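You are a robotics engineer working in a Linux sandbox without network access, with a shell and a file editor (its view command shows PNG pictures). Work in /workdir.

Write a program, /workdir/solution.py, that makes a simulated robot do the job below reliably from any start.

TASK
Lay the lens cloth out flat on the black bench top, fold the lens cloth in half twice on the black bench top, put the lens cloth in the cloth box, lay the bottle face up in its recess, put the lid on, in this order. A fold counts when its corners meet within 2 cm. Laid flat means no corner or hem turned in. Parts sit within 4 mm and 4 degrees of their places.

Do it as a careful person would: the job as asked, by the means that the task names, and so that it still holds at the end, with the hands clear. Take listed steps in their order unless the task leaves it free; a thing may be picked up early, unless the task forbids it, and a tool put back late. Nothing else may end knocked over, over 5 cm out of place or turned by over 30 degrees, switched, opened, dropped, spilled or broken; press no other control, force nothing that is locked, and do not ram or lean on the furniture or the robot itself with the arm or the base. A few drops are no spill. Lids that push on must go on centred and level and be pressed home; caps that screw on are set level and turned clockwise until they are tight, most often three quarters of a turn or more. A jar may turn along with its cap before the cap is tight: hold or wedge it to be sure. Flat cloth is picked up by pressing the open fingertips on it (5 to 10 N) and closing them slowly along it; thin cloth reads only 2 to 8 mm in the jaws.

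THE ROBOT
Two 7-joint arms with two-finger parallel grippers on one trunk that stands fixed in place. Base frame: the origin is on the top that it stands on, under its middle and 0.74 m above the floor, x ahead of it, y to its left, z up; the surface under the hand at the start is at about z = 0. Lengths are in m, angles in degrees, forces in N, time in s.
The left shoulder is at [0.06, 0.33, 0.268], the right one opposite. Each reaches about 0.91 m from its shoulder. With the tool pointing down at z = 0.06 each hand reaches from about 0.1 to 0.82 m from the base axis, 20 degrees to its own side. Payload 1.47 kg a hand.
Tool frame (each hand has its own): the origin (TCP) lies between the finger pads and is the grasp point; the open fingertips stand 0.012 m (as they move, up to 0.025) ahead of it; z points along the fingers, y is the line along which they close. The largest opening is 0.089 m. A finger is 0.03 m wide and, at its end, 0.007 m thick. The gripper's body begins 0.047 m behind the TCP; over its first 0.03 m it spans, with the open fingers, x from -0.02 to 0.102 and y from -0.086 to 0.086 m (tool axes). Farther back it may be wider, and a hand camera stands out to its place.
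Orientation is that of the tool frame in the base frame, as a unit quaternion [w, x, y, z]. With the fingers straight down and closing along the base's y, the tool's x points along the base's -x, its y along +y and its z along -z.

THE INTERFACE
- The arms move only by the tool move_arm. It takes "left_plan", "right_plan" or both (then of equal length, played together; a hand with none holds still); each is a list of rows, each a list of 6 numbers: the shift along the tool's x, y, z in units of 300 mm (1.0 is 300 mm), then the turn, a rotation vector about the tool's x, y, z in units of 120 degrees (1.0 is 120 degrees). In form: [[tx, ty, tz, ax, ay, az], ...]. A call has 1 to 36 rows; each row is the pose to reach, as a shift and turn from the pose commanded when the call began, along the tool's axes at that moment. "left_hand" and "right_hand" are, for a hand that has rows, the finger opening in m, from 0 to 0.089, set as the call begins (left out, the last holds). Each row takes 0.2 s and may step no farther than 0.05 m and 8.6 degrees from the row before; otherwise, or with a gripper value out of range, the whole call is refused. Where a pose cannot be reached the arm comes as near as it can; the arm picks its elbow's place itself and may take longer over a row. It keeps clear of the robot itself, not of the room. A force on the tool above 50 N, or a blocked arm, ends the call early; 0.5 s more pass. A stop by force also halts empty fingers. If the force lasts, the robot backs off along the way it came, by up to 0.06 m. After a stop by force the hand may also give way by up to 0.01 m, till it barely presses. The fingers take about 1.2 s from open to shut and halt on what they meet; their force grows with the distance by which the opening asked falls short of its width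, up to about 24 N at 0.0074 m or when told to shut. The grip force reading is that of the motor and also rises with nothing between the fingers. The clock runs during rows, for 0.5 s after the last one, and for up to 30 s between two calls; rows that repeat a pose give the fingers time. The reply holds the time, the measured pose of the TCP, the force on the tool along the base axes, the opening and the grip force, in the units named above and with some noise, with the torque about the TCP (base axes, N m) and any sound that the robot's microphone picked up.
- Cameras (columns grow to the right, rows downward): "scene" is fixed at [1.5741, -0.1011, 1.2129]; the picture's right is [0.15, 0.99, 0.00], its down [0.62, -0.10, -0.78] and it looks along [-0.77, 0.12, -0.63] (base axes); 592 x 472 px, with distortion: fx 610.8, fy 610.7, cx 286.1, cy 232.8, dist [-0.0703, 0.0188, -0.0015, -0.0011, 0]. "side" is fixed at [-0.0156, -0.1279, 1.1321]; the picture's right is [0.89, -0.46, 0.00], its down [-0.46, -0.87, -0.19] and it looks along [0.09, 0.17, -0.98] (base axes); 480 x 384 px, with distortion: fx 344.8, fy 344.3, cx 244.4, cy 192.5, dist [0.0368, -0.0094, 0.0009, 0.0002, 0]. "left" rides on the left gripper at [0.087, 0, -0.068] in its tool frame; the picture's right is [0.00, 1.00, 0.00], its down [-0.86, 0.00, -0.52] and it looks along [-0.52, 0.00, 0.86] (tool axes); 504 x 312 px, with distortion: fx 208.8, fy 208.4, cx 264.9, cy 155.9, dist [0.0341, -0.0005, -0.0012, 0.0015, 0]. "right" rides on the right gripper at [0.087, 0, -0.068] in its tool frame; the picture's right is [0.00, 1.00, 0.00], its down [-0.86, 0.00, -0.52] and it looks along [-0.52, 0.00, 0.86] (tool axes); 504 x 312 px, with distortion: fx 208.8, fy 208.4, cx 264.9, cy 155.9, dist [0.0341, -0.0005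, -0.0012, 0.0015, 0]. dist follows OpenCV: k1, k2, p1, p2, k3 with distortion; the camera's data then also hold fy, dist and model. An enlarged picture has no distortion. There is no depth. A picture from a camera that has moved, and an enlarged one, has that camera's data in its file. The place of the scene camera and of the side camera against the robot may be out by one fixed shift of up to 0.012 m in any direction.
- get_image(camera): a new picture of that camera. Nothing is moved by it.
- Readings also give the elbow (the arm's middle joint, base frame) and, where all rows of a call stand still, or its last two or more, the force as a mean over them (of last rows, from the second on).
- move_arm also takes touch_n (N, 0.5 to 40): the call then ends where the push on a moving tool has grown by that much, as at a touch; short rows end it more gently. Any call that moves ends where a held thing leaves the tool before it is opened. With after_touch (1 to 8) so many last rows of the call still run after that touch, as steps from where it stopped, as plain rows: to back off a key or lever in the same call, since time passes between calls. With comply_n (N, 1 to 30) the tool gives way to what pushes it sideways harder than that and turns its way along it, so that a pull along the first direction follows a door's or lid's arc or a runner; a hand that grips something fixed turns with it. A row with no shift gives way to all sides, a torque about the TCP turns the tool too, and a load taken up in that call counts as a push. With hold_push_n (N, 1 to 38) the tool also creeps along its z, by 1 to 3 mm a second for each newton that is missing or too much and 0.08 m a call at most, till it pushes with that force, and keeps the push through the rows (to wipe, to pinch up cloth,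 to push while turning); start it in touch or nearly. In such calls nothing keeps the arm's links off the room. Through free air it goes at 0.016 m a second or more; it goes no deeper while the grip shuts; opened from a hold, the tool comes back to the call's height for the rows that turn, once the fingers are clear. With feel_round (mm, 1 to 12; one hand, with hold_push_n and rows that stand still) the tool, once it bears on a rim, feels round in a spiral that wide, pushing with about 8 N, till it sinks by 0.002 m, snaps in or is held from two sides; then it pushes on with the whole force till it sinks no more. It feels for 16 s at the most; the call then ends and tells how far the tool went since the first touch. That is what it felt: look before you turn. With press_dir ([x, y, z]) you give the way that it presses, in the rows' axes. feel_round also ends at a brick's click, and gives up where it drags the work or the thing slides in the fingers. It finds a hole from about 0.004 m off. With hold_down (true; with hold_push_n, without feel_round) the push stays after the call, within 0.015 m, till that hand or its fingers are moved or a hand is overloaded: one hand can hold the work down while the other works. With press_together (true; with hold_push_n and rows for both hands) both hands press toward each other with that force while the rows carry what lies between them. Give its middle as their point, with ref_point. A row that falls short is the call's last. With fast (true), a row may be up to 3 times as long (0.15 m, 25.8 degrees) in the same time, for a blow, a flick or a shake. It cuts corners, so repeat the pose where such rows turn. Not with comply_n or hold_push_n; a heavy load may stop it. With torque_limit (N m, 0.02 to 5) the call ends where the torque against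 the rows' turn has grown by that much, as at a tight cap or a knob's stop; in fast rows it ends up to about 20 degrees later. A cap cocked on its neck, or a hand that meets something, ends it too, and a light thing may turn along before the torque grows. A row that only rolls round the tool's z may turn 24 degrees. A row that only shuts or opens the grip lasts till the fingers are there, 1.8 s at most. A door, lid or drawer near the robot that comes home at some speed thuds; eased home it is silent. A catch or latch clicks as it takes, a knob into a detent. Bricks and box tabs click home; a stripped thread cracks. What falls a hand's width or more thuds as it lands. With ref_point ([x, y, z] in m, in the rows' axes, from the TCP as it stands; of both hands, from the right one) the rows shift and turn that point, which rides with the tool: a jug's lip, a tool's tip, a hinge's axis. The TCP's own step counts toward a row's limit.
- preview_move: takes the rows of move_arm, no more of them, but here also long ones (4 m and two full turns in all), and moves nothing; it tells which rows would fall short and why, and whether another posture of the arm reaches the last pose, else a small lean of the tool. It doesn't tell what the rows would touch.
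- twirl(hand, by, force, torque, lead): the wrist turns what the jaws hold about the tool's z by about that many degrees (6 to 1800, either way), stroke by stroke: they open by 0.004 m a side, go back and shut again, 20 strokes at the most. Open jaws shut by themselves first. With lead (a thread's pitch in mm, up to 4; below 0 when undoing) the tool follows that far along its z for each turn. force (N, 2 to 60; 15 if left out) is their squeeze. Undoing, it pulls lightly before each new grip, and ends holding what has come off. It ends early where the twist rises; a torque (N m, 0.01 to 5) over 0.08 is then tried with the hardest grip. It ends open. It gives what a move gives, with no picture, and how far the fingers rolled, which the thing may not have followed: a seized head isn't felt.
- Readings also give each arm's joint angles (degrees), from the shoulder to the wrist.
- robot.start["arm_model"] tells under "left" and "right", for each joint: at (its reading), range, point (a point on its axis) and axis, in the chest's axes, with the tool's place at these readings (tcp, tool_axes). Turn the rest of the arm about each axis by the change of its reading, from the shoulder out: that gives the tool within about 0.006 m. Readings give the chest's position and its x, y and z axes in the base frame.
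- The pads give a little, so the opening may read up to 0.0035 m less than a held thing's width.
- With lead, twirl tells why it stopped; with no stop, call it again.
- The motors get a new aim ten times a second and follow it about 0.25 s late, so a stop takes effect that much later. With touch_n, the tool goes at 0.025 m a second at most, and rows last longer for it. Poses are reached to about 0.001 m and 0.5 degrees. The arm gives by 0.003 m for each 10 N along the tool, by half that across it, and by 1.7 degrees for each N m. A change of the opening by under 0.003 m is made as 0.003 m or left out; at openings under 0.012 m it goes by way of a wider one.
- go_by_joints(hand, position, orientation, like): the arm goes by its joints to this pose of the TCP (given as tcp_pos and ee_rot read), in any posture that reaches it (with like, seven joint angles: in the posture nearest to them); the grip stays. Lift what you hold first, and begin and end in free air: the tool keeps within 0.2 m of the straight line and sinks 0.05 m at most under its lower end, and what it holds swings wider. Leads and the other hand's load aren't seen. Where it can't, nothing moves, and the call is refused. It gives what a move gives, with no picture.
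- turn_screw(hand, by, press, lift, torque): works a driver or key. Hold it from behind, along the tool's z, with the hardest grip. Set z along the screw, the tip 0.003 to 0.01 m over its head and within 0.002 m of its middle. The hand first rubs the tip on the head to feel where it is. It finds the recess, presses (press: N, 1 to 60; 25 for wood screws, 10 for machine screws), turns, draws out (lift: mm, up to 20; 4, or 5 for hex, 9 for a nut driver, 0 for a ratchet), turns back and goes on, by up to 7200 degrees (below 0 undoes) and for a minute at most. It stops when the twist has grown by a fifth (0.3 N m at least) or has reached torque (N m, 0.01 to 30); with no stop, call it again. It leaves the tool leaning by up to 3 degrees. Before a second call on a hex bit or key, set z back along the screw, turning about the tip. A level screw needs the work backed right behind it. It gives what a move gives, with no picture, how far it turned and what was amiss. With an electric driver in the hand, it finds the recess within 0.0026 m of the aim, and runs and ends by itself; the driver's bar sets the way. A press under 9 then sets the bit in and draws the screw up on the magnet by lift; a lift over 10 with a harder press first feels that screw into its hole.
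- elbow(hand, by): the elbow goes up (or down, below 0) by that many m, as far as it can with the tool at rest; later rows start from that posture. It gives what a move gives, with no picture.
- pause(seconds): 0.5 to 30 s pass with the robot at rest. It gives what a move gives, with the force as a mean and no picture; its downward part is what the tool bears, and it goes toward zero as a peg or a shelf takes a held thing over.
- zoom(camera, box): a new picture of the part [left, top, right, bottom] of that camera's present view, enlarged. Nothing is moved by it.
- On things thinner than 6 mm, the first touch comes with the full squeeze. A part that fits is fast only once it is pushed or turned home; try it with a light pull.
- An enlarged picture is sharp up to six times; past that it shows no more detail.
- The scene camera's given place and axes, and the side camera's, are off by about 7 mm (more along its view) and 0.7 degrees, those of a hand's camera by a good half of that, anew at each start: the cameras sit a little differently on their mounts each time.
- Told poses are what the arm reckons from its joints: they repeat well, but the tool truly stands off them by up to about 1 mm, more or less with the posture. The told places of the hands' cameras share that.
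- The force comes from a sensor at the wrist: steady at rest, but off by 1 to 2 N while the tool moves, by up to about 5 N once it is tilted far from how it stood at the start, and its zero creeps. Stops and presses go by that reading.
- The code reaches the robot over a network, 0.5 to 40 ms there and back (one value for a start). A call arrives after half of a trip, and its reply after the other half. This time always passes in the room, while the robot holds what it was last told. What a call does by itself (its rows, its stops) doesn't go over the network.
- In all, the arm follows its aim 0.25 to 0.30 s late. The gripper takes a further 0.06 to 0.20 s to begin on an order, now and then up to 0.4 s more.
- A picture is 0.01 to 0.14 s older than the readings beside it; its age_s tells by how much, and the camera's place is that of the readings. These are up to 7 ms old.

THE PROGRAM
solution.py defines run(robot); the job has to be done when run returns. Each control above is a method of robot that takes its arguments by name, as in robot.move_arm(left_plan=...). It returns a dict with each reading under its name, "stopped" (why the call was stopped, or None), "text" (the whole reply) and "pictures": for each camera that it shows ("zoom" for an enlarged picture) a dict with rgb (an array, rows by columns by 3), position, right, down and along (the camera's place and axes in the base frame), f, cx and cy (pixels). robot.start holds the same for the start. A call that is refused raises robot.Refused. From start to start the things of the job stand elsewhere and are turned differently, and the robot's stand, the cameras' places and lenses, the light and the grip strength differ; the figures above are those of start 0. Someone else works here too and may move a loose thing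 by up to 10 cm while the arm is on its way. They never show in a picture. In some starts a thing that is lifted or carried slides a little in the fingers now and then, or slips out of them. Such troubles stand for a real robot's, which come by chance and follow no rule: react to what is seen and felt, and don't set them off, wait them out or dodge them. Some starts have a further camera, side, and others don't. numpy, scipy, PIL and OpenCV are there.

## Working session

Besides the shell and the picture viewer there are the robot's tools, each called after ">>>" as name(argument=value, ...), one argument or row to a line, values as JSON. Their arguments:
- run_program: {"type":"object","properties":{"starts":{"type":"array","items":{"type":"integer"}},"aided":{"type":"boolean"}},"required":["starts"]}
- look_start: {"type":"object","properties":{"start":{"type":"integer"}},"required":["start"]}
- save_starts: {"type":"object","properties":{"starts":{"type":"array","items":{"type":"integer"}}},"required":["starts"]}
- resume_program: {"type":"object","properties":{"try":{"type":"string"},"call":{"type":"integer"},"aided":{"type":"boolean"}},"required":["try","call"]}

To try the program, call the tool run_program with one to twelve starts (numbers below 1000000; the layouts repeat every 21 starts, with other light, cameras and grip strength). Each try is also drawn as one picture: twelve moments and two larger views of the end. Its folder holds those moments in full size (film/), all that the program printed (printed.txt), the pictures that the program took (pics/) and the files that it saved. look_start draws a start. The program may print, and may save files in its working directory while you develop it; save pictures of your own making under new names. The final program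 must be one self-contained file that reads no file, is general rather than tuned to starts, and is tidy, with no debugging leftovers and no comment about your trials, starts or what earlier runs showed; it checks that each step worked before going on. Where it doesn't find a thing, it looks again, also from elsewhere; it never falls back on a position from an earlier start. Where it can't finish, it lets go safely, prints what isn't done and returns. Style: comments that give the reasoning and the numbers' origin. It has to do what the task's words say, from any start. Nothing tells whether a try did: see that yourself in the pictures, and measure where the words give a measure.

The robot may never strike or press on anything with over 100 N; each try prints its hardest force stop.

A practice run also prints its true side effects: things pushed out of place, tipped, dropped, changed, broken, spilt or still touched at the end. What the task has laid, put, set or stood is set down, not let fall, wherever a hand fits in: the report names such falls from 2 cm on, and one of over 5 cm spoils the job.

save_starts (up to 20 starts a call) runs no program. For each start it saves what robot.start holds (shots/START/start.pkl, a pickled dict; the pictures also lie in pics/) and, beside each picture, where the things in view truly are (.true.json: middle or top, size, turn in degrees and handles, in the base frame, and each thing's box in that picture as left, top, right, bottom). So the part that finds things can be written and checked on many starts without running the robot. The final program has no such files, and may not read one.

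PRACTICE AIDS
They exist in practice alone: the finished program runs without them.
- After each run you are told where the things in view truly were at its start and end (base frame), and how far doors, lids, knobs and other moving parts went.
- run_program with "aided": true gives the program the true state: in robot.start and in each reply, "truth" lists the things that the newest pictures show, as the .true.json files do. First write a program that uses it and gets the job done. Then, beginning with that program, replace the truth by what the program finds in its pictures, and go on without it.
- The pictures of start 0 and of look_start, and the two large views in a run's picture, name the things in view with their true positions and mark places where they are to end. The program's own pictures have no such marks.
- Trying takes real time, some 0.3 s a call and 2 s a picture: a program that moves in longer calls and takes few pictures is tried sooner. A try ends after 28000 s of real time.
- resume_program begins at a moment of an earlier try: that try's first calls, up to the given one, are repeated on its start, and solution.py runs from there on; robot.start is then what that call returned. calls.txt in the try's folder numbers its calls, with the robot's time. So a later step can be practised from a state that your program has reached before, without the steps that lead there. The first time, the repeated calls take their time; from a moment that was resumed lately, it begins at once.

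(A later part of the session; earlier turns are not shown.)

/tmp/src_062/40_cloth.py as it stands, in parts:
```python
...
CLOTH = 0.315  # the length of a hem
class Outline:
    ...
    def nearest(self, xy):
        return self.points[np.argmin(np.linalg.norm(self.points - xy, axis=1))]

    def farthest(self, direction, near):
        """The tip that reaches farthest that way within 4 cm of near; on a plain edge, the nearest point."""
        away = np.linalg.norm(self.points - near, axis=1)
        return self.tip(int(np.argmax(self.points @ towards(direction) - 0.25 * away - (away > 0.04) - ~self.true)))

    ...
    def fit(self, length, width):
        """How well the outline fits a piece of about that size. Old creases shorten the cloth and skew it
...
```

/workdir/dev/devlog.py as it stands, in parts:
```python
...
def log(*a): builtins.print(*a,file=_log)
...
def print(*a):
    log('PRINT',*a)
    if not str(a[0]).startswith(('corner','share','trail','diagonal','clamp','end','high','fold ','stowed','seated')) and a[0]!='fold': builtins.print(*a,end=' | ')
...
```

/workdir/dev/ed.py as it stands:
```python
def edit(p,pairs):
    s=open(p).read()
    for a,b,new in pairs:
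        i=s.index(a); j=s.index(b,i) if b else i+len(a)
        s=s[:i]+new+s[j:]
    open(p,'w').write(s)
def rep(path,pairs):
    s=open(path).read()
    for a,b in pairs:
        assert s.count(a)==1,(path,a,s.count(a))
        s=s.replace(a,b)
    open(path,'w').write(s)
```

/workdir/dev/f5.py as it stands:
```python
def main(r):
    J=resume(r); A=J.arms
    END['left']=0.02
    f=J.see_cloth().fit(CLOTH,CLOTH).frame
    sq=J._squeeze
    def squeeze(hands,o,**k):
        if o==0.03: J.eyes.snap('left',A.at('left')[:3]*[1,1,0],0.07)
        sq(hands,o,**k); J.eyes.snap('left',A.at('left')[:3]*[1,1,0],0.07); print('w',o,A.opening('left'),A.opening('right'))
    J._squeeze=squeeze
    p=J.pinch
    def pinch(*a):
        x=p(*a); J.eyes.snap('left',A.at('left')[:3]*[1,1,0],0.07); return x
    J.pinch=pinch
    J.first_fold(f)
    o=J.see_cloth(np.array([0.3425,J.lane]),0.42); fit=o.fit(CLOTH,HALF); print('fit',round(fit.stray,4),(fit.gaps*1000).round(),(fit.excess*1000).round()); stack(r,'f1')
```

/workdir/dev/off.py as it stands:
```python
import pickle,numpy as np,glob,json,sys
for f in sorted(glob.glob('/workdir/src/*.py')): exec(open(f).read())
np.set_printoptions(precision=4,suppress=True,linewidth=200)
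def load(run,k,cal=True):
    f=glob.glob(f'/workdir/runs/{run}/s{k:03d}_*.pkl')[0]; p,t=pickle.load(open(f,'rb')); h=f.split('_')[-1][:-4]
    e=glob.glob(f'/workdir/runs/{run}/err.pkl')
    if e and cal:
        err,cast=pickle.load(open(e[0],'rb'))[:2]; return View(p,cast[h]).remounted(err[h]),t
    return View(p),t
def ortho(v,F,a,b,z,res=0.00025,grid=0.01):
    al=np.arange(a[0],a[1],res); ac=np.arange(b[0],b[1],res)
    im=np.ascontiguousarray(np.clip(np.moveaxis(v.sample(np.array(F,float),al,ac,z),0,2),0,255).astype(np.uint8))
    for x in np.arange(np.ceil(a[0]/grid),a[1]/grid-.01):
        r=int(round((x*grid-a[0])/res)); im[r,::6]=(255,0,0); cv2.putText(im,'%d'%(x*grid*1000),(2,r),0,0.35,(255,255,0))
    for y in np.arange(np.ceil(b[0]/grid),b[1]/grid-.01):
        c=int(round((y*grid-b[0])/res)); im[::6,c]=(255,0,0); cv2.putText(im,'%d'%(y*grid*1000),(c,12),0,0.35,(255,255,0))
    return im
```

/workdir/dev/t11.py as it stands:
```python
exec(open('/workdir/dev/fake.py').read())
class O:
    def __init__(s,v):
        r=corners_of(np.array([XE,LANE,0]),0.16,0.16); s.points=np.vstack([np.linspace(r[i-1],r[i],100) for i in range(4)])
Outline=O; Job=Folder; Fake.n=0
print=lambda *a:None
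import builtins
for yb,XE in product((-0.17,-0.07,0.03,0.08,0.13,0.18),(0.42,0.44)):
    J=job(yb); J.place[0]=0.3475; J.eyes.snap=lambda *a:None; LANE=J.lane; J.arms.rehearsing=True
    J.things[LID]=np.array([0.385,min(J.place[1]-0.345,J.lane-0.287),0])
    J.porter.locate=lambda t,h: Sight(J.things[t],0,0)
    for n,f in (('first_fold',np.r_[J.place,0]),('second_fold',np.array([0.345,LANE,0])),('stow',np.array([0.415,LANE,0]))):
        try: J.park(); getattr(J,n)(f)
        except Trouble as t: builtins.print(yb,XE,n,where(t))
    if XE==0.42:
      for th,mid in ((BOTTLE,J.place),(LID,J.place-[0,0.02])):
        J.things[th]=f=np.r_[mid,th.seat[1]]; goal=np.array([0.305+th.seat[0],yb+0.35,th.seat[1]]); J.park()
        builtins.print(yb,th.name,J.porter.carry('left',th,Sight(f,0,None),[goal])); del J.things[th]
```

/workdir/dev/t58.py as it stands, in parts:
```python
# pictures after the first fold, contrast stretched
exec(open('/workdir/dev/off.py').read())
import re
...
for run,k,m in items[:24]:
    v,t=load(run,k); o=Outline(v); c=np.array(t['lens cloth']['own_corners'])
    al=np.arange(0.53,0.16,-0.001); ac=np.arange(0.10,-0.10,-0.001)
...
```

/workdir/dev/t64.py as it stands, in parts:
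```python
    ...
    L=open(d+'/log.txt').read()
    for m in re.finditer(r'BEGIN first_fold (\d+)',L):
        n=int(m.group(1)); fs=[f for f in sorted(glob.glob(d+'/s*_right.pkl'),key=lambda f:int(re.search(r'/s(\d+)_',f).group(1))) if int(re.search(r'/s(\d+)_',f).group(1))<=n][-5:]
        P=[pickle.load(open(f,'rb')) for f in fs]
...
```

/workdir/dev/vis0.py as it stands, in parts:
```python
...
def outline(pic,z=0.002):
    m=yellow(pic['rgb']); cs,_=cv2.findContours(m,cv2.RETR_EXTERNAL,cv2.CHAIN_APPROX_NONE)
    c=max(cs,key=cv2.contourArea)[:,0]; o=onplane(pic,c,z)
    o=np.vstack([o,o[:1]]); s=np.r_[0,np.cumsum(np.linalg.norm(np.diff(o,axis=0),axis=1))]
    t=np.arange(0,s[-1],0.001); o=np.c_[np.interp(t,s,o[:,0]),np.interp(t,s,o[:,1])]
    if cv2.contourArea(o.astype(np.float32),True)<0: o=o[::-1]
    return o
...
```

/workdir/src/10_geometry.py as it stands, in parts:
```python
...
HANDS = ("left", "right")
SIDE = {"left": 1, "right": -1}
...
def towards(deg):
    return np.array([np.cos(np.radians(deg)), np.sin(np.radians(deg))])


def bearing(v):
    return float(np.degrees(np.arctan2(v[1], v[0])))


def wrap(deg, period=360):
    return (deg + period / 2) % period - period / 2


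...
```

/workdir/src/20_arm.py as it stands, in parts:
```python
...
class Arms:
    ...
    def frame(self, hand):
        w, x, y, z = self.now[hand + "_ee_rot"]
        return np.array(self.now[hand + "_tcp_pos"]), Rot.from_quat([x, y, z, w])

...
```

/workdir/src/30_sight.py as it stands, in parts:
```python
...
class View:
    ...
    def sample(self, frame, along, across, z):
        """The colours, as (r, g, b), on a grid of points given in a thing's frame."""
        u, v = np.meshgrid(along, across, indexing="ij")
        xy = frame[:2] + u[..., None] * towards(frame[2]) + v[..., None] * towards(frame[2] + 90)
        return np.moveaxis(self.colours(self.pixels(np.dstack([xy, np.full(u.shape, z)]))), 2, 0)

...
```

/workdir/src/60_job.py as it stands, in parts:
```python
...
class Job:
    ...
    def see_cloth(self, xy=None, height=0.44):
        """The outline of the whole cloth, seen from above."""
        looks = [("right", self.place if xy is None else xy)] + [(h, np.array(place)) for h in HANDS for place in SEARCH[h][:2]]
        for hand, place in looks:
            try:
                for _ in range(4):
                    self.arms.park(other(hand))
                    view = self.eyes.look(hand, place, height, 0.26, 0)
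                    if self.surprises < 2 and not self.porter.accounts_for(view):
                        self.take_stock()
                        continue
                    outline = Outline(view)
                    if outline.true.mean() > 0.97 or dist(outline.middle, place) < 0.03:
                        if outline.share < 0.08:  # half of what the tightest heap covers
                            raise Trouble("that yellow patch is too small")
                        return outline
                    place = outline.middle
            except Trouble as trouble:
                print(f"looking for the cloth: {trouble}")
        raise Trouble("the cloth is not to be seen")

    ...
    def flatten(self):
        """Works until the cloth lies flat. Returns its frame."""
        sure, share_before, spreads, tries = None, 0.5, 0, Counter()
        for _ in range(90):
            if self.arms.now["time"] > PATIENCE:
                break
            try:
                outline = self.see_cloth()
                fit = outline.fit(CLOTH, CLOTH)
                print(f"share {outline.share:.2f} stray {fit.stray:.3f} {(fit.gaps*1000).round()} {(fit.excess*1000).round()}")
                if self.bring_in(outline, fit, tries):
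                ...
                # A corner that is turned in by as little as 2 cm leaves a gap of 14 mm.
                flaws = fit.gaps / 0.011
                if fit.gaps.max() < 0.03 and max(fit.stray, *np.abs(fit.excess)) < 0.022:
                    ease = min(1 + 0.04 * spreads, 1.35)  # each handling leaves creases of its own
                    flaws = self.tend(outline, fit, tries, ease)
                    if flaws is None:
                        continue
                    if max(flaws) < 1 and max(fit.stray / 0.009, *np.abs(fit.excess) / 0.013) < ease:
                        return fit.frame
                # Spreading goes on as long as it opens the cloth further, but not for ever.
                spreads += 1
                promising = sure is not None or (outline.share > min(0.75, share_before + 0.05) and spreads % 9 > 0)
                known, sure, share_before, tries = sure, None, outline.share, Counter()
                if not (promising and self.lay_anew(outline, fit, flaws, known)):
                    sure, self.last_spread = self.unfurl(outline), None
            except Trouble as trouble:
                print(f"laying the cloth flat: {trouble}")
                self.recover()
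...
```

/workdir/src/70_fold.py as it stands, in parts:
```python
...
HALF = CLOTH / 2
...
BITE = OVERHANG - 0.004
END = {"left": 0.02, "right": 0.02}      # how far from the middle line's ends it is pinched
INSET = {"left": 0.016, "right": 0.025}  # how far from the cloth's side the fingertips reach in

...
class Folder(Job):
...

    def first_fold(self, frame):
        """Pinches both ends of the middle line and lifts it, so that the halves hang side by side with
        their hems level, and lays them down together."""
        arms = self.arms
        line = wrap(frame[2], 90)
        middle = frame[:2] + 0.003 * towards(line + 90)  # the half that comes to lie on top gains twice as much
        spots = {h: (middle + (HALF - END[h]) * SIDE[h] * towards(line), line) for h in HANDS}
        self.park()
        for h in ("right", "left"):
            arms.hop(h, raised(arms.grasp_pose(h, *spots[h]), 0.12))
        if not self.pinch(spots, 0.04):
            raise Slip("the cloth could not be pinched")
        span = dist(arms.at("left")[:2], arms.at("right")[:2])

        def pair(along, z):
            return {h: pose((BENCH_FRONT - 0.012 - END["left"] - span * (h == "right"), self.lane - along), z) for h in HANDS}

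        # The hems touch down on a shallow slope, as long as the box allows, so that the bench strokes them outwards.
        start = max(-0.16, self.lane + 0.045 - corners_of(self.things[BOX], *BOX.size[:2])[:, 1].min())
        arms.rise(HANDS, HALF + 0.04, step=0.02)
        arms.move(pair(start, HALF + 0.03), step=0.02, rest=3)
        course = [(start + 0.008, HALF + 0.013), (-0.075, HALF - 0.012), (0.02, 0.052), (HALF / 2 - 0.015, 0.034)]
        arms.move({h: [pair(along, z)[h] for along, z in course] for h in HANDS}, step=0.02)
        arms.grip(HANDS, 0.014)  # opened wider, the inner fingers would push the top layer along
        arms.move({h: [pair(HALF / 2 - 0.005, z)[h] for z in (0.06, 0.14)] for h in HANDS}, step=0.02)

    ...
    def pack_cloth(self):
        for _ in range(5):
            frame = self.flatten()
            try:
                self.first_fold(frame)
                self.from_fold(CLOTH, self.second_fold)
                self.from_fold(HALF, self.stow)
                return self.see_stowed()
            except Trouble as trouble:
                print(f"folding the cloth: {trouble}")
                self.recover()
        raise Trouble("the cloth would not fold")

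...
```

```bash
cd /workdir && cp -r src bak/src_069 && python3 - <<'E'
exec(open('dev/ed.py').read())
rep('src/70_fold.py',[
('''END = {"left": 0.02, "right": 0.02}      # how far from the middle line's ends it is pinched
''','''END = 0.02           # the middle line is pinched so far from its ends: the fingers, 0.03 wide, must be all on the cloth
'''),
('''    def first_fold(self, frame):''','''    def first_fold(self, outline):'''),
('''        line = wrap(frame[2], 90)
        middle = frame[:2] + 0.003 * towards(line + 90)  # the half that comes to lie on top gains twice as much
        spots = {h: (middle + (HALF - END[h]) * SIDE[h] * towards(line), line) for h in HANDS}
''','''        # The cloth shears easily, so the middle of a hem is taken from that hem's own tips.
        tips = sorted((outline.farthest(bearing(corner - outline.middle), corner).xy
                       for corner in outline.fit(CLOTH, CLOTH).corners), key=lambda xy: xy[0])
        ends = {"right": outline.nearest(np.mean(tips[:2], axis=0)), "left": outline.nearest(np.mean(tips[2:], axis=0))}
        line = bearing(ends["left"] - ends["right"])
        spots = {h: (ends[h] - END * SIDE[h] * towards(line), line) for h in HANDS}
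'''),
('''END["left"] - span''','''END - span'''),
('''            frame = self.flatten()
            try:
                self.first_fold(frame)''','''            outline = self.flatten()
            try:
                self.first_fold(outline)'''),
])
rep('src/60_job.py',[('''Returns its frame."""
        sure, share_before''','''Returns its outline."""
        sure, share_before'''),('''                        return fit.frame
                # Spreading''','''                        return outline
                # Spreading''')])
s=open('dev/f5.py').read().replace("    END['left']=0.02\n","").replace("J.see_cloth().fit(CLOTH,CLOTH).frame","J.see_cloth()")
open('dev/f5.py','w').write(s)
E
./mk.sh dev/f5.py 067_start111; grep -n "first_fold" dev/t11.py
```

```text
12:    for n,f in (('first_fold',np.r_[J.place,0]),('second_fold',np.array([0.345,LANE,0])),('stow',np.array([0.415,LANE,0]))):
```

>>> resume_program(
  try="067_start111",
  call=323,
  aided=true,
)

```text
start 111: the program ran to its end; ended at 583 s after 32 calls; force stops 0; side effects: none; picture: runs/070_start111/film.png
truly, at the start (base frame, m): lens cloth middle [0.273, 0.23, 0.021], its own corners [[0.326, 0.176, 0.001], [0.271, 0.2, 0.001], [0.196, 0.344, 0.001], [0.317, 0.267, 0.006]], 19% lying open; black bench top top [0.165, 0.18, 0.0], turned 90.0 degrees; cloth box top [0.343, 0.53, 0.004], turned 90.0 degrees; cleaner bottle middle [0.152, -0.027, 0.014], turned -43.0 degrees; box lid middle [0.375, -0.14, 0.019], turned 179.0 degrees; cloth box middle [0.305, 0.53, 0.025], turned 90.0 degrees
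truly, at the end (base frame, m): lens cloth middle [0.344, -0.057, 0.003], its own corners [[0.505, 0.015, 0.001], [0.191, 0.016, 0.002], [0.186, 0.019, 0.004], [0.489, 0.013, 0.003]], 50% lying open; black bench top top [0.165, 0.18, 0.0], turned 90.0 degrees; cloth box top [0.343, 0.53, 0.004], turned 90.0 degrees; cleaner bottle middle [0.098, -0.112, 0.014], turned -100.0 degrees; box lid middle [0.385, -0.345, 0.019], turned 90.0 degrees; cloth box middle [0.305, 0.53, 0.025], turned 90.0 degrees
w 0.03 0.0284 0.029 | w 0.014 0.0106 0.0119 | w 0.0 0.0026 0.0033 | w 0.009 0.0096 0.0079 | w 0.0 0.0026 0.0026 | fit 0.0079 [8. 2. 1. 2.] [6. 3. 6. 2.] | f1 #32 [[505, 15, 1], [191, 16, 2], [186, 19, 4], [489, 13, 3]] top 0.014 |
```

```bash
cd /workdir && python3 - <<'E'
import cv2,numpy as np,glob
fs=sorted(glob.glob('runs/070_start111/s0*.png'))
fs=[fs[0],fs[2],fs[-2],fs[-1]]
ims=[cv2.resize(cv2.imread(f),(700,700)) for f in fs]
cv2.imwrite('/tmp/a.png',np.vstack([np.hstack(ims[i:i+2]) for i in range(0,len(ims),2)]))
E
```

```text
(no output)
```

View /tmp/a.png

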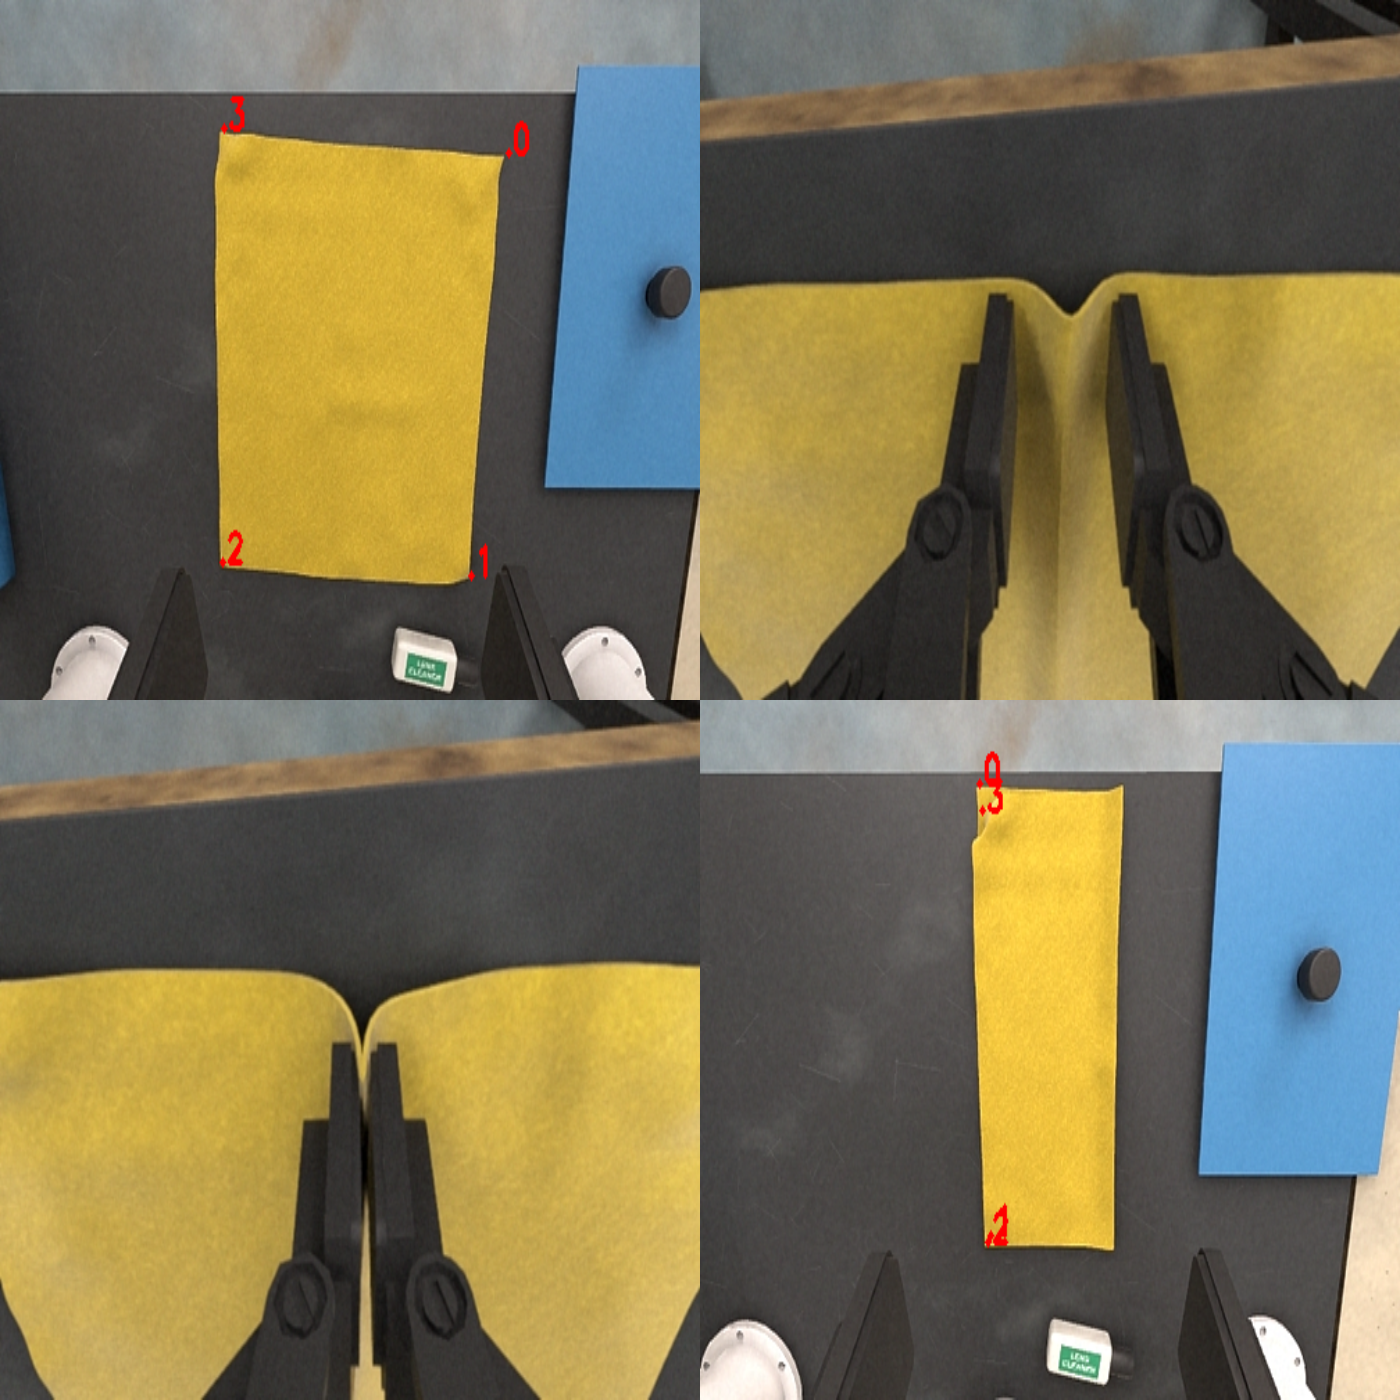

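```bash
cd /workdir && sed -i "s/('first_fold',np.r_\[J.place,0\]),//" dev/t11.py; cat dev/t53.py; for r in 066 067; do for d in runs/${r}_start*; do echo "$d $(grep -a 'TRUE miss' $d/log.txt | awk '{printf "%s ",$4}') | $(grep -a -E 'DONE|SystemError' $d/log.txt | tail -1)"; done; done; python3 dev/t53.py 067 | cut -c1-900
```

```text
# history of spreads: state after each spread(+draw)
import re,glob,sys,ast,numpy as np
for d in sorted(sum([glob.glob('runs/%s_start*'%r) for r in sys.argv[1:]],[])):
    L=open(d+'/log.txt').read().split('\n')
    last=None;out=[];share=None;pend=None;mend=''
    def desc():
        c=last; mid=c.mean(0)
        s='%.2f'%share[0]
        if share[0]>0.85:
            names=[('F' if p[0]>mid[0] else 'N')+('L' if p[1]>mid[1] else 'R') for p in c]
            # per corner: deficiency of both its sides
            sides=[np.linalg.norm(c[i,:2]-c[(i+1)%4,:2]) for i in range(4)]
            s+=' dA%.0f dB%.0f '%(np.linalg.norm(c[1,:2]-c[3,:2]),np.linalg.norm(c[0,:2]-c[2,:2]))
            s+=' '.join('%s%s%d/%d'%(names[i],'a' if i%2 else 'b',round((630-sides[i]-sides[i-1])/1.41),c[i,2]) for i in range(4) if 630-sides[i]-sides[i-1]>16 or c[i,2]>9)
        return s
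    for l in L:
        m=re.match(r'   cloth (\[\[.*\]\])',l)
        if m: last=np.array(ast.literal_eval(m.group(1)))*1000
        m=re.match(r'PRINT share ([\d.]+)',l)
        if m: share=(float(m.group(1)),); cur=desc()
        if l.startswith('BEGIN knead'): mend+='k'
        if l.startswith('BEGIN tease'): mend+='t'
        if l.startswith(('BEGIN unfurl','PRINT way','BEGIN first_fold')):
            if share: out.append('(%s %s)'%(mend,cur))
            mend=''
            out.append('U' if 'unfurl' in l else 'FOLD' if 'fold' in l else 'S'+l[10:].replace(' ',','))
        if l.startswith('PRINT laying'): out.append('!'+l[29:50])
    out.append('(%s %s)'%(mend,cur))
    print(d[5:],' '.join(out[1:]))
runs/066_start100 0.008 0.016 0.015  | PRINT DONE 517 838.8
runs/066_start101 0.010 0.014 0.018  | PRINT DONE 367 619.5
runs/066_start90 0.009 0.011 0.008  | PRINT DONE 615 1017.7
runs/066_start91 0.010 0.011 0.012  | PRINT DONE 376 631.2
runs/066_start92 0.009 0.012 0.012  | PRINT DONE 337 550.2
runs/066_start93 0.028 0.026 0.028  | SystemError: cap
runs/066_start94  | SystemError: cap
runs/066_start95 0.010  | SystemError: cap
runs/066_start96 0.007 0.008 0.013  | SystemError: cap
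runs/066_start97  | SystemError: cap
runs/066_start98 0.017  | SystemError: cap
runs/066_start99 0.008 0.011 0.022  | PRINT DONE 442 795.1
runs/067_start102 0.013 0.014 0.020  | PRINT DONE 427 712.8
runs/067_start103 0.007 0.016 0.014  | PRINT DONE 654 1091.1
runs/067_start104  | SystemError: cap
runs/067_start105 0.010 0.024 0.023  | SystemError: cap
runs/067_start106 0.005 0.010 0.009  | PRINT DONE 570 936.6
runs/067_start107 0.035 0.034 0.035  | PRINT DONE 346 584.4
runs/067_start108 0.009 0.009 0.011  | PRINT DONE 483 839.6
runs/067_start109 0.012 0.011 0.015  | PRINT DONE 515 867.9
runs/067_start110  | SystemError: cap
runs/067_start111 0.030  | SystemError: cap
runs/067_start112 0.014  | SystemError: cap
runs/067_start113 0.010 0.014 0.013  | PRINT DONE 385 643.9
067_start102 U ( 0.51) S1,0 (t 0.99 dA424 dB450 FRb17/1) FOLD ( 0.99 dA424 dB450 FRb17/1)
067_start103 U ( 0.47) S1,-1 !there is too little c ( 0.25) U ( 0.45) U ( 0.69) S1,-1 (tkkt 1.01 dA440 dB443 ) FOLD ( 1.01 dA440 dB443 )
067_start104 U ( 0.40) S-1,0 ( 0.42) U ( 0.41) S1,0 ( 0.98 dA362 dB437 NLb42/14 NRa74/1 FRb43/1) S1,1 !the right hand has no ( 0.98 dA356 dB440 NLb42/9 NRa78/1 FRb45/1) S1,0 ( 0.99 dA361 dB443 NLb34/8 NRa69/1 FRb45/1) S-1,-1 ( 0.89 dA394 dB403 NRb50/1 FRa48/1 FLb48/1 NLa50/4) S1,0 ( 0.91 dA392 dB400 NRb52/1 FRa51/1 FLb53/1 NLa54/3) U ( 0.72) S1,1 (kk 1.00 dA419 dB440 NLb13/1 FLa27/10 FRb19/9) S1,0 (tt 1.01 dA425 dB439 NLb12/1 FLa19/10 FRb15/5)
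067_start105 U ( 0.37) U ( 0.40) S1,-1 (t 0.94 dA421 dB443 FRb28/1 FLa12/1 NRa14/5) S1,0 ( 1.00 dA438 dB444 ) FOLD ( 0.25) U !the left hand has no  ( 0.22) U !no tip of the cloth i ( 0.22) U !no tip of the cloth i ( 0.22) U !no tip of the cloth i ( 0.22) U !no tip of the cloth i ( 0.22) U !no tip of the cloth i ( 0.22) U !no tip of the cloth i ( 0.22) U !no tip of the cloth i ( 0.22) U !no tip of the cloth i ( 0.22) U !no tip of the cloth i ( 0.22) U !no tip of the cloth i ( 0.22) U !no tip of the cloth i ( 0.22) U !no tip of the cloth i ( 0.22) U !no tip of the cloth i ( 0.22) U !no tip of the cloth i ( 0.22) U !no tip of the cloth i ( 0.22) U !no tip of the cloth i ( 0.22) U !no tip of the cloth i ( 0.22) U !no tip of the cloth i ( 0.22) U !no tip of the cloth i ( 0.22) U !no tip of the cloth i ( 0.22) U !no tip of the cloth i ( 0.22) U !no tip of the cloth i ( 0.22) U !no tip of the c
067_start106 U ( 0.39) U ( 0.45) S1,-1 ( 0.58) S1,1 (t 0.98 dA432 dB443 FLb17/1) S1,0 ( 1.01 dA440 dB443 ) FOLD ( 1.01 dA440 dB443 )
067_start107 U ( 0.54) S1,-1 (t 1.00 dA435 dB441 NRa5/12) FOLD ( 1.00 dA435 dB441 NRa5/12)
067_start108 U ( 0.48) S-1,0 ( 0.43) U ( 0.77) S-1,-1 ( 1.00 dA431 dB441 NLa13/1) FOLD ( 1.00 dA431 dB441 NLa13/1)
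067_start109 U ( 0.44) S1,-1 ( 0.81) S-1,0 ( 0.90 dA415 dB401 FRb69/4 FLa50/1 NRa22/5) S1,-1 (t 1.01 dA436 dB444 ) FOLD ( 1.01 dA436 dB444 )
067_start110 U ( 0.52) S1,0 (kk 1.00 dA431 dB442 FLb12/5 FRa14/14) S1,-1 (kk 1.01 dA436 dB440 FLa11/10) S1,0 (ktk 1.01 dA438 dB441 FLa9/10) S1,1 (kkt 1.02 dA440 dB438 FRa8/11) S1,0 (kkt 1.02 dA439 dB439 FRa9/11) S1,-1 (k 1.02 dA437 dB439 FLa9/10)
067_start111 U ( 0.57) S1,-1 (k 0.99 dA388 dB442 FLb33/1 FRa12/1 NRb26/1 NLa46/1) S1,1 (t 1.01 dA436 dB447 ) FOLD ( 0.51) U ( 0.41) S1,0 ( 0.81) S-1,-1 ( 0.84) S1,0 (kttkk 1.01 dA409 dB448 FRb22/1 FLa27/16) S1,1 (ttkttk 1.01 dA417 dB444 NRb12/5 FRa14/15 FLb18/3 NLa17/2)
067_start112 U ( 0.35) S1,1 ( 1.01 dA441 dB439 NRb6/13) S-1,-1 ( 0.99 dA401 dB417 NLb43/1 NRa48/1 FRb30/11 FLa25/1) S1,0 ( 0.95 dA401 dB422 NLb23/1 NRa44/1 FRb46/7 FLa25/1) S1,1 !the left hand has no  ( 0.95 dA403 dB423 NLb25/1 NRa42/2 FRb42/6 FLa25/1) S-1,-1 !the right hand has no ( 0.94 dA402 dB423 NLb23/1 NRa43/3 FRb44/5 FLa25/1) S1,0 ( 0.94 dA396 dB421 NLb25/1 NRa47/1 FRb50/5 FLa29/1) S1,1 !the left hand has no  ( 0.94 dA399 dB417 NLb30/1 NRa43/2 FRb46/5 FLa33/1) U !stopped in row 8 (rig ( 0.65) U ( 0.47) S1,1 ( 0.90 dA388 dB408 FLb45/7 FRa47/12 NRb54/1 NLa53/10) S1,0 ( 0.90 dA393 dB393 FLb57/4 FRa50/4 NRb53/1 NLa59/7) S1,1 ( 1.01 dA441 dB443 ) FOLD ( 1.01 dA441 dB443 )
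067_start113 U ( 0.46) S1,-1 (k 1.00 dA434 dB445 ) FOLD ( 1.00 dA434 dB445 )
```

```bash
cd /workdir && cat > solution.py <<'E'
import time
def run(robot):
    t=time.time()
    robot.pause(seconds=6)
    print(round(t%10000), round(time.time()%10000))
E
```

```text
(no output)
```

>>> run_program(
  starts=[1],
  aided=true,
)

```text
start 1: the program ran to its end; ended at 7 s after 1 calls; force stops 0; side effects: none; picture: runs/071_start1/film.png
truly, at the start (base frame, m): lens cloth middle [0.234, -0.017, 0.021], its own corners [[0.276, -0.08, 0.001], [0.208, -0.026, 0.001], [0.163, 0.104, 0.001], [0.221, -0.018, 0.063]], 18% lying open; black bench top top [0.165, 0.03, 0.0], turned 90.0 degrees; cloth box top [0.343, 0.38, 0.004], turned 90.0 degrees; cleaner bottle middle [0.036, -0.148, 0.014], turned -133.0 degrees; box lid middle [0.333, -0.354, 0.019], turned -161.0 degrees; cloth box middle [0.305, 0.38, 0.025], turned 90.0 degrees
truly, at the end (base frame, m): lens cloth middle [0.234, -0.017, 0.021], its own corners [[0.276, -0.08, 0.001], [0.208, -0.026, 0.001], [0.163, 0.104, 0.001], [0.221, -0.018, 0.063]], 18% lying open; black bench top top [0.165, 0.03, 0.0], turned 90.0 degrees; cloth box top [0.343, 0.38, 0.004], turned 90.0 degrees; cleaner bottle middle [0.036, -0.148, 0.014], turned -133.0 degrees; box lid middle [0.333, -0.354, 0.019], turned -161.0 degrees; cloth box middle [0.305, 0.38, 0.025], turned 90.0 degrees
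9377 9380
```

>>> run_program(
  starts=[2],
  aided=true,
)

```text
start 2: the program ran to its end; ended at 7 s after 1 calls; force stops 0; side effects: none; picture: runs/072_start2/film.png
truly, at the start (base frame, m): lens cloth middle [0.244, 0.02, 0.02], its own corners [[0.269, -0.047, 0.001], [0.246, 0.034, 0.001], [0.214, 0.162, 0.001], [0.307, 0.046, 0.001]], 20% lying open; black bench top top [0.165, 0.03, 0.0], turned 90.0 degrees; cloth box top [0.343, 0.38, 0.004], turned 90.0 degrees; cleaner bottle middle [0.023, -0.206, 0.014], turned -93.0 degrees; box lid middle [0.331, -0.409, 0.019], turned 87.0 degrees; cloth box middle [0.305, 0.38, 0.025], turned 90.0 degrees
truly, at the end (base frame, m): lens cloth middle [0.244, 0.02, 0.02], its own corners [[0.269, -0.047, 0.001], [0.246, 0.034, 0.001], [0.214, 0.162, 0.001], [0.307, 0.046, 0.001]], 20% lying open; black bench top top [0.165, 0.03, 0.0], turned 90.0 degrees; cloth box top [0.343, 0.38, 0.004], turned 90.0 degrees; cleaner bottle middle [0.023, -0.206, 0.014], turned -93.0 degrees; box lid middle [0.331, -0.409, 0.019], turned 87.0 degrees; cloth box middle [0.305, 0.38, 0.025], turned 90.0 degrees
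9422 9425
```

```bash
cd /workdir && cat > dev/t65.py <<'E'
import re,glob,numpy as np,ast,sys
for d in sorted(glob.glob('runs/06[3-7]_start*')):
    L=open(d+'/log.txt').read().split('\n'); out=[]
    for i,l in enumerate(L):
        if l.startswith('BEGIN first_fold'): out.append('\n   '+d[5:])
        if l.startswith('PRINT TRUE miss'): out.append('M%d'%(float(l.split()[-1])*1000))
        if l.startswith('PRINT clamp'): out.append('%s%.1f'%(l.split()[2][0],float(l.split()[3])*1000))
        if l.startswith('PRINT fold '):
            m=re.match(r'PRINT fold \[.*?\] (\S+) \[(.*?)\] \[(.*?)\]',l); out.append('(s%d g%s e%s)'%(float(m.group(1))*1000,','.join(x.rstrip('.') for x in m.group(2).split()),','.join(x.rstrip('.') for x in m.group(3).split())))
        if l.startswith(('PRINT folding','PRINT taking up')): out.append('!'+l.split(':')[1][:25])
    print(*out,end='')
E
python3 dev/t65.py
```

```text
   063_start66 M25 (s6 g1,0,4,9 e7,2,2,-1) l7.6 r3.2 M26 (s12 g2,2,6,11 e5,3,7,7) l10.4 l10.8 l11.2 ! not all layers are in th M23 (s14 g1,6,12,1 e3,7,9,5) ! the fold is not neat
   063_start67 M20 (s7 g3,3,0,10 e3,2,6,-3) l1.9 r2.9 M26 (s10 g4,3,3,14 e2,1,13,2) ! the fold is not neat 
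   063_start67 M7 (s4 g8,4,1,1 e5,2,7,2) l3.2 r2.4
   063_start68 M12 (s4 g0,0,7,1 e9,1,6,3) l3.7 r2.1 M22 (s3 g3,2,2,4 e6,3,4,4) l5.3 M23 (s2 g4,2,0,1 e-0,-5,2,1)
   063_start69 M9 (s5 g7,2,1,1 e8,3,9,3) l2.8 r2.8 M13 (s3 g2,2,5,5 e8,4,7,4) l4.4 M13 (s4 g2,5,5,1 e6,6,0,-13)
   063_start70 M9 (s3 g0,1,3,5 e8,1,5,2) l3.3 r2.4 M25 (s5 g2,2,3,7 e4,3,5,5) l4.4 M13 (s5 g4,3,7,1 e-6,5,7,-3)
   063_start71 M16 (s4 g3,6,1,2 e8,2,5,1) l3.6 r2.4 M21 (s2 g3,2,3,5 e4,4,7,3) l5.3 M22 (s1 g1,2,1,1 e1,-0,-1,1)
   063_start72 M8 (s5 g8,2,1,1 e3,2,8,4) l2.7 r2.7 M8 (s3 g3,2,4,6 e4,5,8,6) l4.5 M9 (s10 g2,4,4,7 e1,2,8,-21) ! the fold is not neat
   063_start73 M9 (s6 g0,1,10,4 e9,4,8,2) l3.2 r2.4 M11 (s4 g2,2,3,7 e6,3,6,1) l6.4 M23 (s18 g1,2,6,24 e6,1,2,-5) ! the fold is not neat 
   063_start73 M11 (s5 g0,0,6,9 e4,4,5,2) l3.2 r2.7 M20 (s2 g4,1,4,3 e7,-8,9,2) l4.0 M15 (s3 g4,1,1,2 e5,2,-2,4)
   063_start75 M34 (s12 g2,1,15,1 e4,7,7,-2) ! the fold is not neat 
   063_start75 M16 (s8 g0,2,13,3 e6,2,9,1) l2.3 r2.3 M21 (s5 g2,2,1,7 e6,1,8,3) l5.2 M21 (s5 g2,5,7,2 e5,-1,2,-5)
   063_start76 M15 (s4 g6,7,0,0 e9,4,7,4) l3.3 r3.0 M19 (s3 g4,2,6,2 e6,4,9,8) l4.4 M21 (s2 g1,1,2,1 e4,0,2,1)
   065_start79 M5 (s6 g1,9,5,2 e8,-0,4,5) l3.2 r2.9 M14 (s4 g3,2,5,4 e5,6,6,5) l5.5 M13 (s3 g3,4,2,1 e2,1,1,1)
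   065_start80 M8 (s6 g9,3,1,1 e5,4,8,1) l2.7 r2.7 M9 (s6 g4,2,7,9 e5,5,10,7) l4.5 M9 (s3 g2,4,5,2 e2,1,4,2)
   065_start81 M24 (s5 g0,1,6,3 e5,2,8,3) l3.5 r2.7 M31 (s2 g3,2,4,3 e3,4,7,4) l5.5 M35 (s5 g1,2,3,2 e-2,1,0,0)
   065_start82 M27 (s4 g0,0,7,3 e7,3,7,2) l4.0 r2.0 M19 (s6 g3,2,2,8 e6,2,8,2) l4.8 M16 (s3 g1,1,4,1 e1,2,-1,-5)
   065_start84 M11 (s4 g0,0,3,6 e5,2,7,-0) l2.9 r2.9 M11 (s3 g2,2,5,1 e5,7,6,2) l5.7 M10 (s3 g1,3,5,1 e4,4,-0,2)
   065_start85 M25 (s8 g0,14,4,8 e7,-5,5,3) ! the fold is not neat
   065_start88 M7 (s5 g7,4,1,0 e7,4,4,3) l2.8 r2.4 M13 (s7 g3,3,9,3 e7,7,10,3) l5.2 M16 (s2 g2,2,1,2 e3,1,1,1)
   065_start89 M26 (s3 g0,0,2,5 e9,2,3,2) l2.4 r2.4 M24 (s4 g2,2,7,4 e5,6,8,4) l3.6 M24 (s11 g2,5,13,1 e1,4,16,3) ! the fold is not neat
   066_start100 M8 (s4 g0,1,6,4 e4,1,8,2) l2.6 r2.6 M16 (s5 g2,2,2,7 e5,2,10,3) l5.1 M15 (s2 g0,3,3,1 e2,0,-1,1)
   066_start101 M10 (s5 g9,2,0,1 e12,3,1,2) l2.5 r2.8 M14 (s3 g2,2,2,6 e7,4,3,4) l4.5 M18 (s8 g2,4,7,1 e6,6,-3,-9)
   066_start90 M9 (s4 g7,3,1,0 e6,3,9,3) l2.7 r2.7 M11 (s4 g3,2,5,7 e6,4,11,6) l4.4 M8 (s1 g2,2,1,3 e3,-1,0,1)
   066_start91 M10 (s5 g4,8,0,1 e7,2,4,2) l2.7 r2.7 M11 (s3 g2,2,6,5 e4,6,10,6) l4.2 M12 (s4 g0,1,5,6 e-0,1,5,7)
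   066_start92 M9 (s3 g5,2,1,4 e6,2,6,2) l2.9 r2.5 M12 (s3 g3,2,2,6 e5,2,11,3) l4.4 M12 (s4 g1,3,6,2 e0,2,2,-1)
   066_start93 M28 (s6 g6,3,2,2 e6,5,5,-6) l1.6 l1.6 l1.6 ! not all layers are in th M26 (s11 g15,3,2,4 e13,4,5,-2) ! the fold is not neat 
   066_start93 M28 (s13 g3,4,16,16 e-0,-4,23,2) ! the fold is not neat
   066_start95 M10 (s3 g1,0,6,3 e9,3,4,2)
   066_start96 M7 (s4 g1,1,6,5 e7,-0,6,1) l2.9 r2.9 M8 (s5 g2,2,8,4 e6,7,9,4) l4.5 M13 (s2 g2,3,1,1 e4,-2,4,5)
   066_start98 M17 (s17 g7,2,1,4 e7,2,6,-0) ! the fold is not neat
   066_start99 M8 (s8 g9,5,0,1 e10,3,4,2) l2.4 r2.9 M11 (s1 g3,2,2,2 e7,2,5,3) l4.0 M22 (s10 g1,1,2,12 e8,1,-2,3)
   067_start102 M13 (s7 g10,4,1,1 e12,3,4,1) l2.8 r2.8 M14 (s3 g2,2,2,5 e7,0,7,7) l4.3 M20 (s8 g1,1,1,10 e7,-1,4,5)
   067_start103 M7 (s3 g1,0,0,5 e7,3,4,2) l2.7 r3.4 M16 (s4 g3,3,6,2 e4,4,10,4) l5.3 M14 (s2 g4,1,2,2 e1,0,3,0)
   067_start105 M10 (s5 g0,1,8,0 e8,3,6,1) l3.2 r2.3 M24 (s3 g2,2,2,5 e6,3,6,3) l4.8 M23 (s9 g1,3,6,3 e-14,6,14,-9) ! the fold is not neat
   067_start106 M5 (s3 g4,4,0,0 e6,1,6,2) l2.7 r2.7 M10 (s4 g2,2,7,2 e5,6,8,3) l4.3 M9 (s1 g1,1,1,1 e2,2,-1,3)
   067_start107 M35 (s3 g1,0,6,2 e7,2,7,1) l2.9 r2.9 M34 (s6 g3,2,7,8 e7,5,11,3) l4.4 M35 (s1 g2,2,0,2 e3,2,0,3)
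   067_start108 M9 (s5 g4,8,0,1 e3,2,7,3) l2.9 r2.9 M9 (s2 g3,2,4,3 e6,6,6,2) l4.3 M11 (s10 g0,12,13,1 e-19,1,11,2)
   067_start109 M12 (s3 g2,5,0,1 e5,-0,8,2) l2.9 r2.9 M11 (s2 g2,1,3,1 e6,4,7,4) l4.0 M15 (s1 g1,2,2,3 e2,2,-0,2)
   067_start111 M30 (s16 g23,3,1,4 e3,2,3,-1) ! the fold is not neat
   067_start112 M14 (s6 g5,9,2,3 e6,6,-2,-14)
   067_start113 M10 (s5 g1,0,8,1 e6,2,9,4) l2.9 r2.9 M14 (s5 g2,2,5,7 e6,4,10,5) l4.3 M13 (s3 g3,5,1,0 e2,2,3,1)
```

```bash
cd /workdir && cat dev/t58.py; cat > dev/t66.py <<'E'
import re,glob,numpy as np,ast,pickle,os,sys
exec(open('dev/off.py').read())
ims=[]
for run,k in [('062_start54',0),('062_start61',0),('063_start66',0),('063_start67',0),('063_start75',0),('065_start81',0),('065_start82',0),('065_start85',0),('065_start89',0),('067_start107',0)]:
    d='runs/'+run; L=open(d+'/log.txt').read()
    m=list(re.finditer(r'BEGIN first_fold (\d+)',L))[k]; n=int(m.group(1))
    ns=sorted(int(re.search(r'/s(\d+)_',f).group(1)) for f in glob.glob(d+'/s*_right.pkl'))
    a=[x for x in ns if x<=n][-5]; b=[x for x in ns if x>n][0]
    row=[]
    for x in (a,b):
        v,t=load(run,x); c=np.array(t['lens cloth']['own_corners'])
        if x==a: F=[*c[:,:2].mean(0),0]; A=(-0.18,0.18); B=(-0.18,0.18); res=0.001
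        else: F=[0.345,c[:,1].mean()-0.06,0]; A=(-0.18,0.18); B=(-0.11,0.11); res=0.001
        al=np.arange(A[0],A[1],res); ac=np.arange(B[0],B[1],res)
        im=np.clip(np.moveaxis(v.sample(np.array(F,float),al,ac,0.002),0,2),0,255).astype(np.uint8)
        im=np.ascontiguousarray(im[::-1,::-1,::-1][:360])
        for i,p in enumerate(c):
            u=(int((F[1]+B[1]-p[1])/res),int((F[0]+A[1]-p[0])/res)); cv2.circle(im,u,2,(0,0,255),-1); cv2.putText(im,'%d:%d'%(i,p[2]*1000),(u[0]+4,u[1]+(14 if i%2 else 0)),0,0.4,(255,0,0))
        row.append(im)
    im=np.hstack(row)[:, :580]; cv2.putText(im,run,(120,180),0,0.5,(0,0,0)); ims.append(im)
ims+=[ims[0]*0]*2
cv2.imwrite('/tmp/a.png',np.vstack([np.hstack(ims[i:i+3]) for i in range(0,12,3)]))
E
python3 dev/t66.py
```

```text
# pictures after the first fold, contrast stretched
exec(open('/workdir/dev/off.py').read())
import re
items=[]
for run in sorted(sum([glob.glob('runs/%s_start*'%a) for a in sys.argv[1:]],[])):
    L=open(run+'/log.txt').read().split('\n'); st=None;k=None
    for l in L:
        if l.startswith('BEGIN first_fold'): st=1
        if l.startswith('STATE'): k=int(l.split()[1])
        if l.startswith('PRINT TRUE miss') and st: items.append((run[5:],k,l.split()[-1])); st=None
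pickle.dump(items,open('/tmp/f1.pkl','wb'))
ims=[]
for run,k,m in items[:24]:
    v,t=load(run,k); o=Outline(v); c=np.array(t['lens cloth']['own_corners'])
    al=np.arange(0.53,0.16,-0.001); ac=np.arange(0.10,-0.10,-0.001)
    im=np.ascontiguousarray(np.clip(np.moveaxis(v.sample(np.array([0,o.middle[1],0.]),al,ac,0.002),0,2),0,255).astype(np.uint8))
    g=im.astype(float); y=is_yellow(*np.moveaxis(g,2,0)); md=np.median(g[y],axis=0); im[y]=np.clip(md*0.8+(g[y]-md)*4,0,255)
    for x in c: cv2.circle(im,(int((0.10-x[1]+o.middle[1])*1000),int((0.53-x[0])*1000)),2,(255,0,0),-1)
    cv2.putText(im,run[9:]+' '+m,(2,12),0,0.45,(255,0,0)); ims.append(im)
while len(ims)%8: ims.append(ims[0]*0)
cv2.imwrite('/tmp/a.png',np.vstack([np.hstack(ims[i:i+8]) for i in range(0,len(ims),8)])[:,:,::-1]); print(len(items))
```

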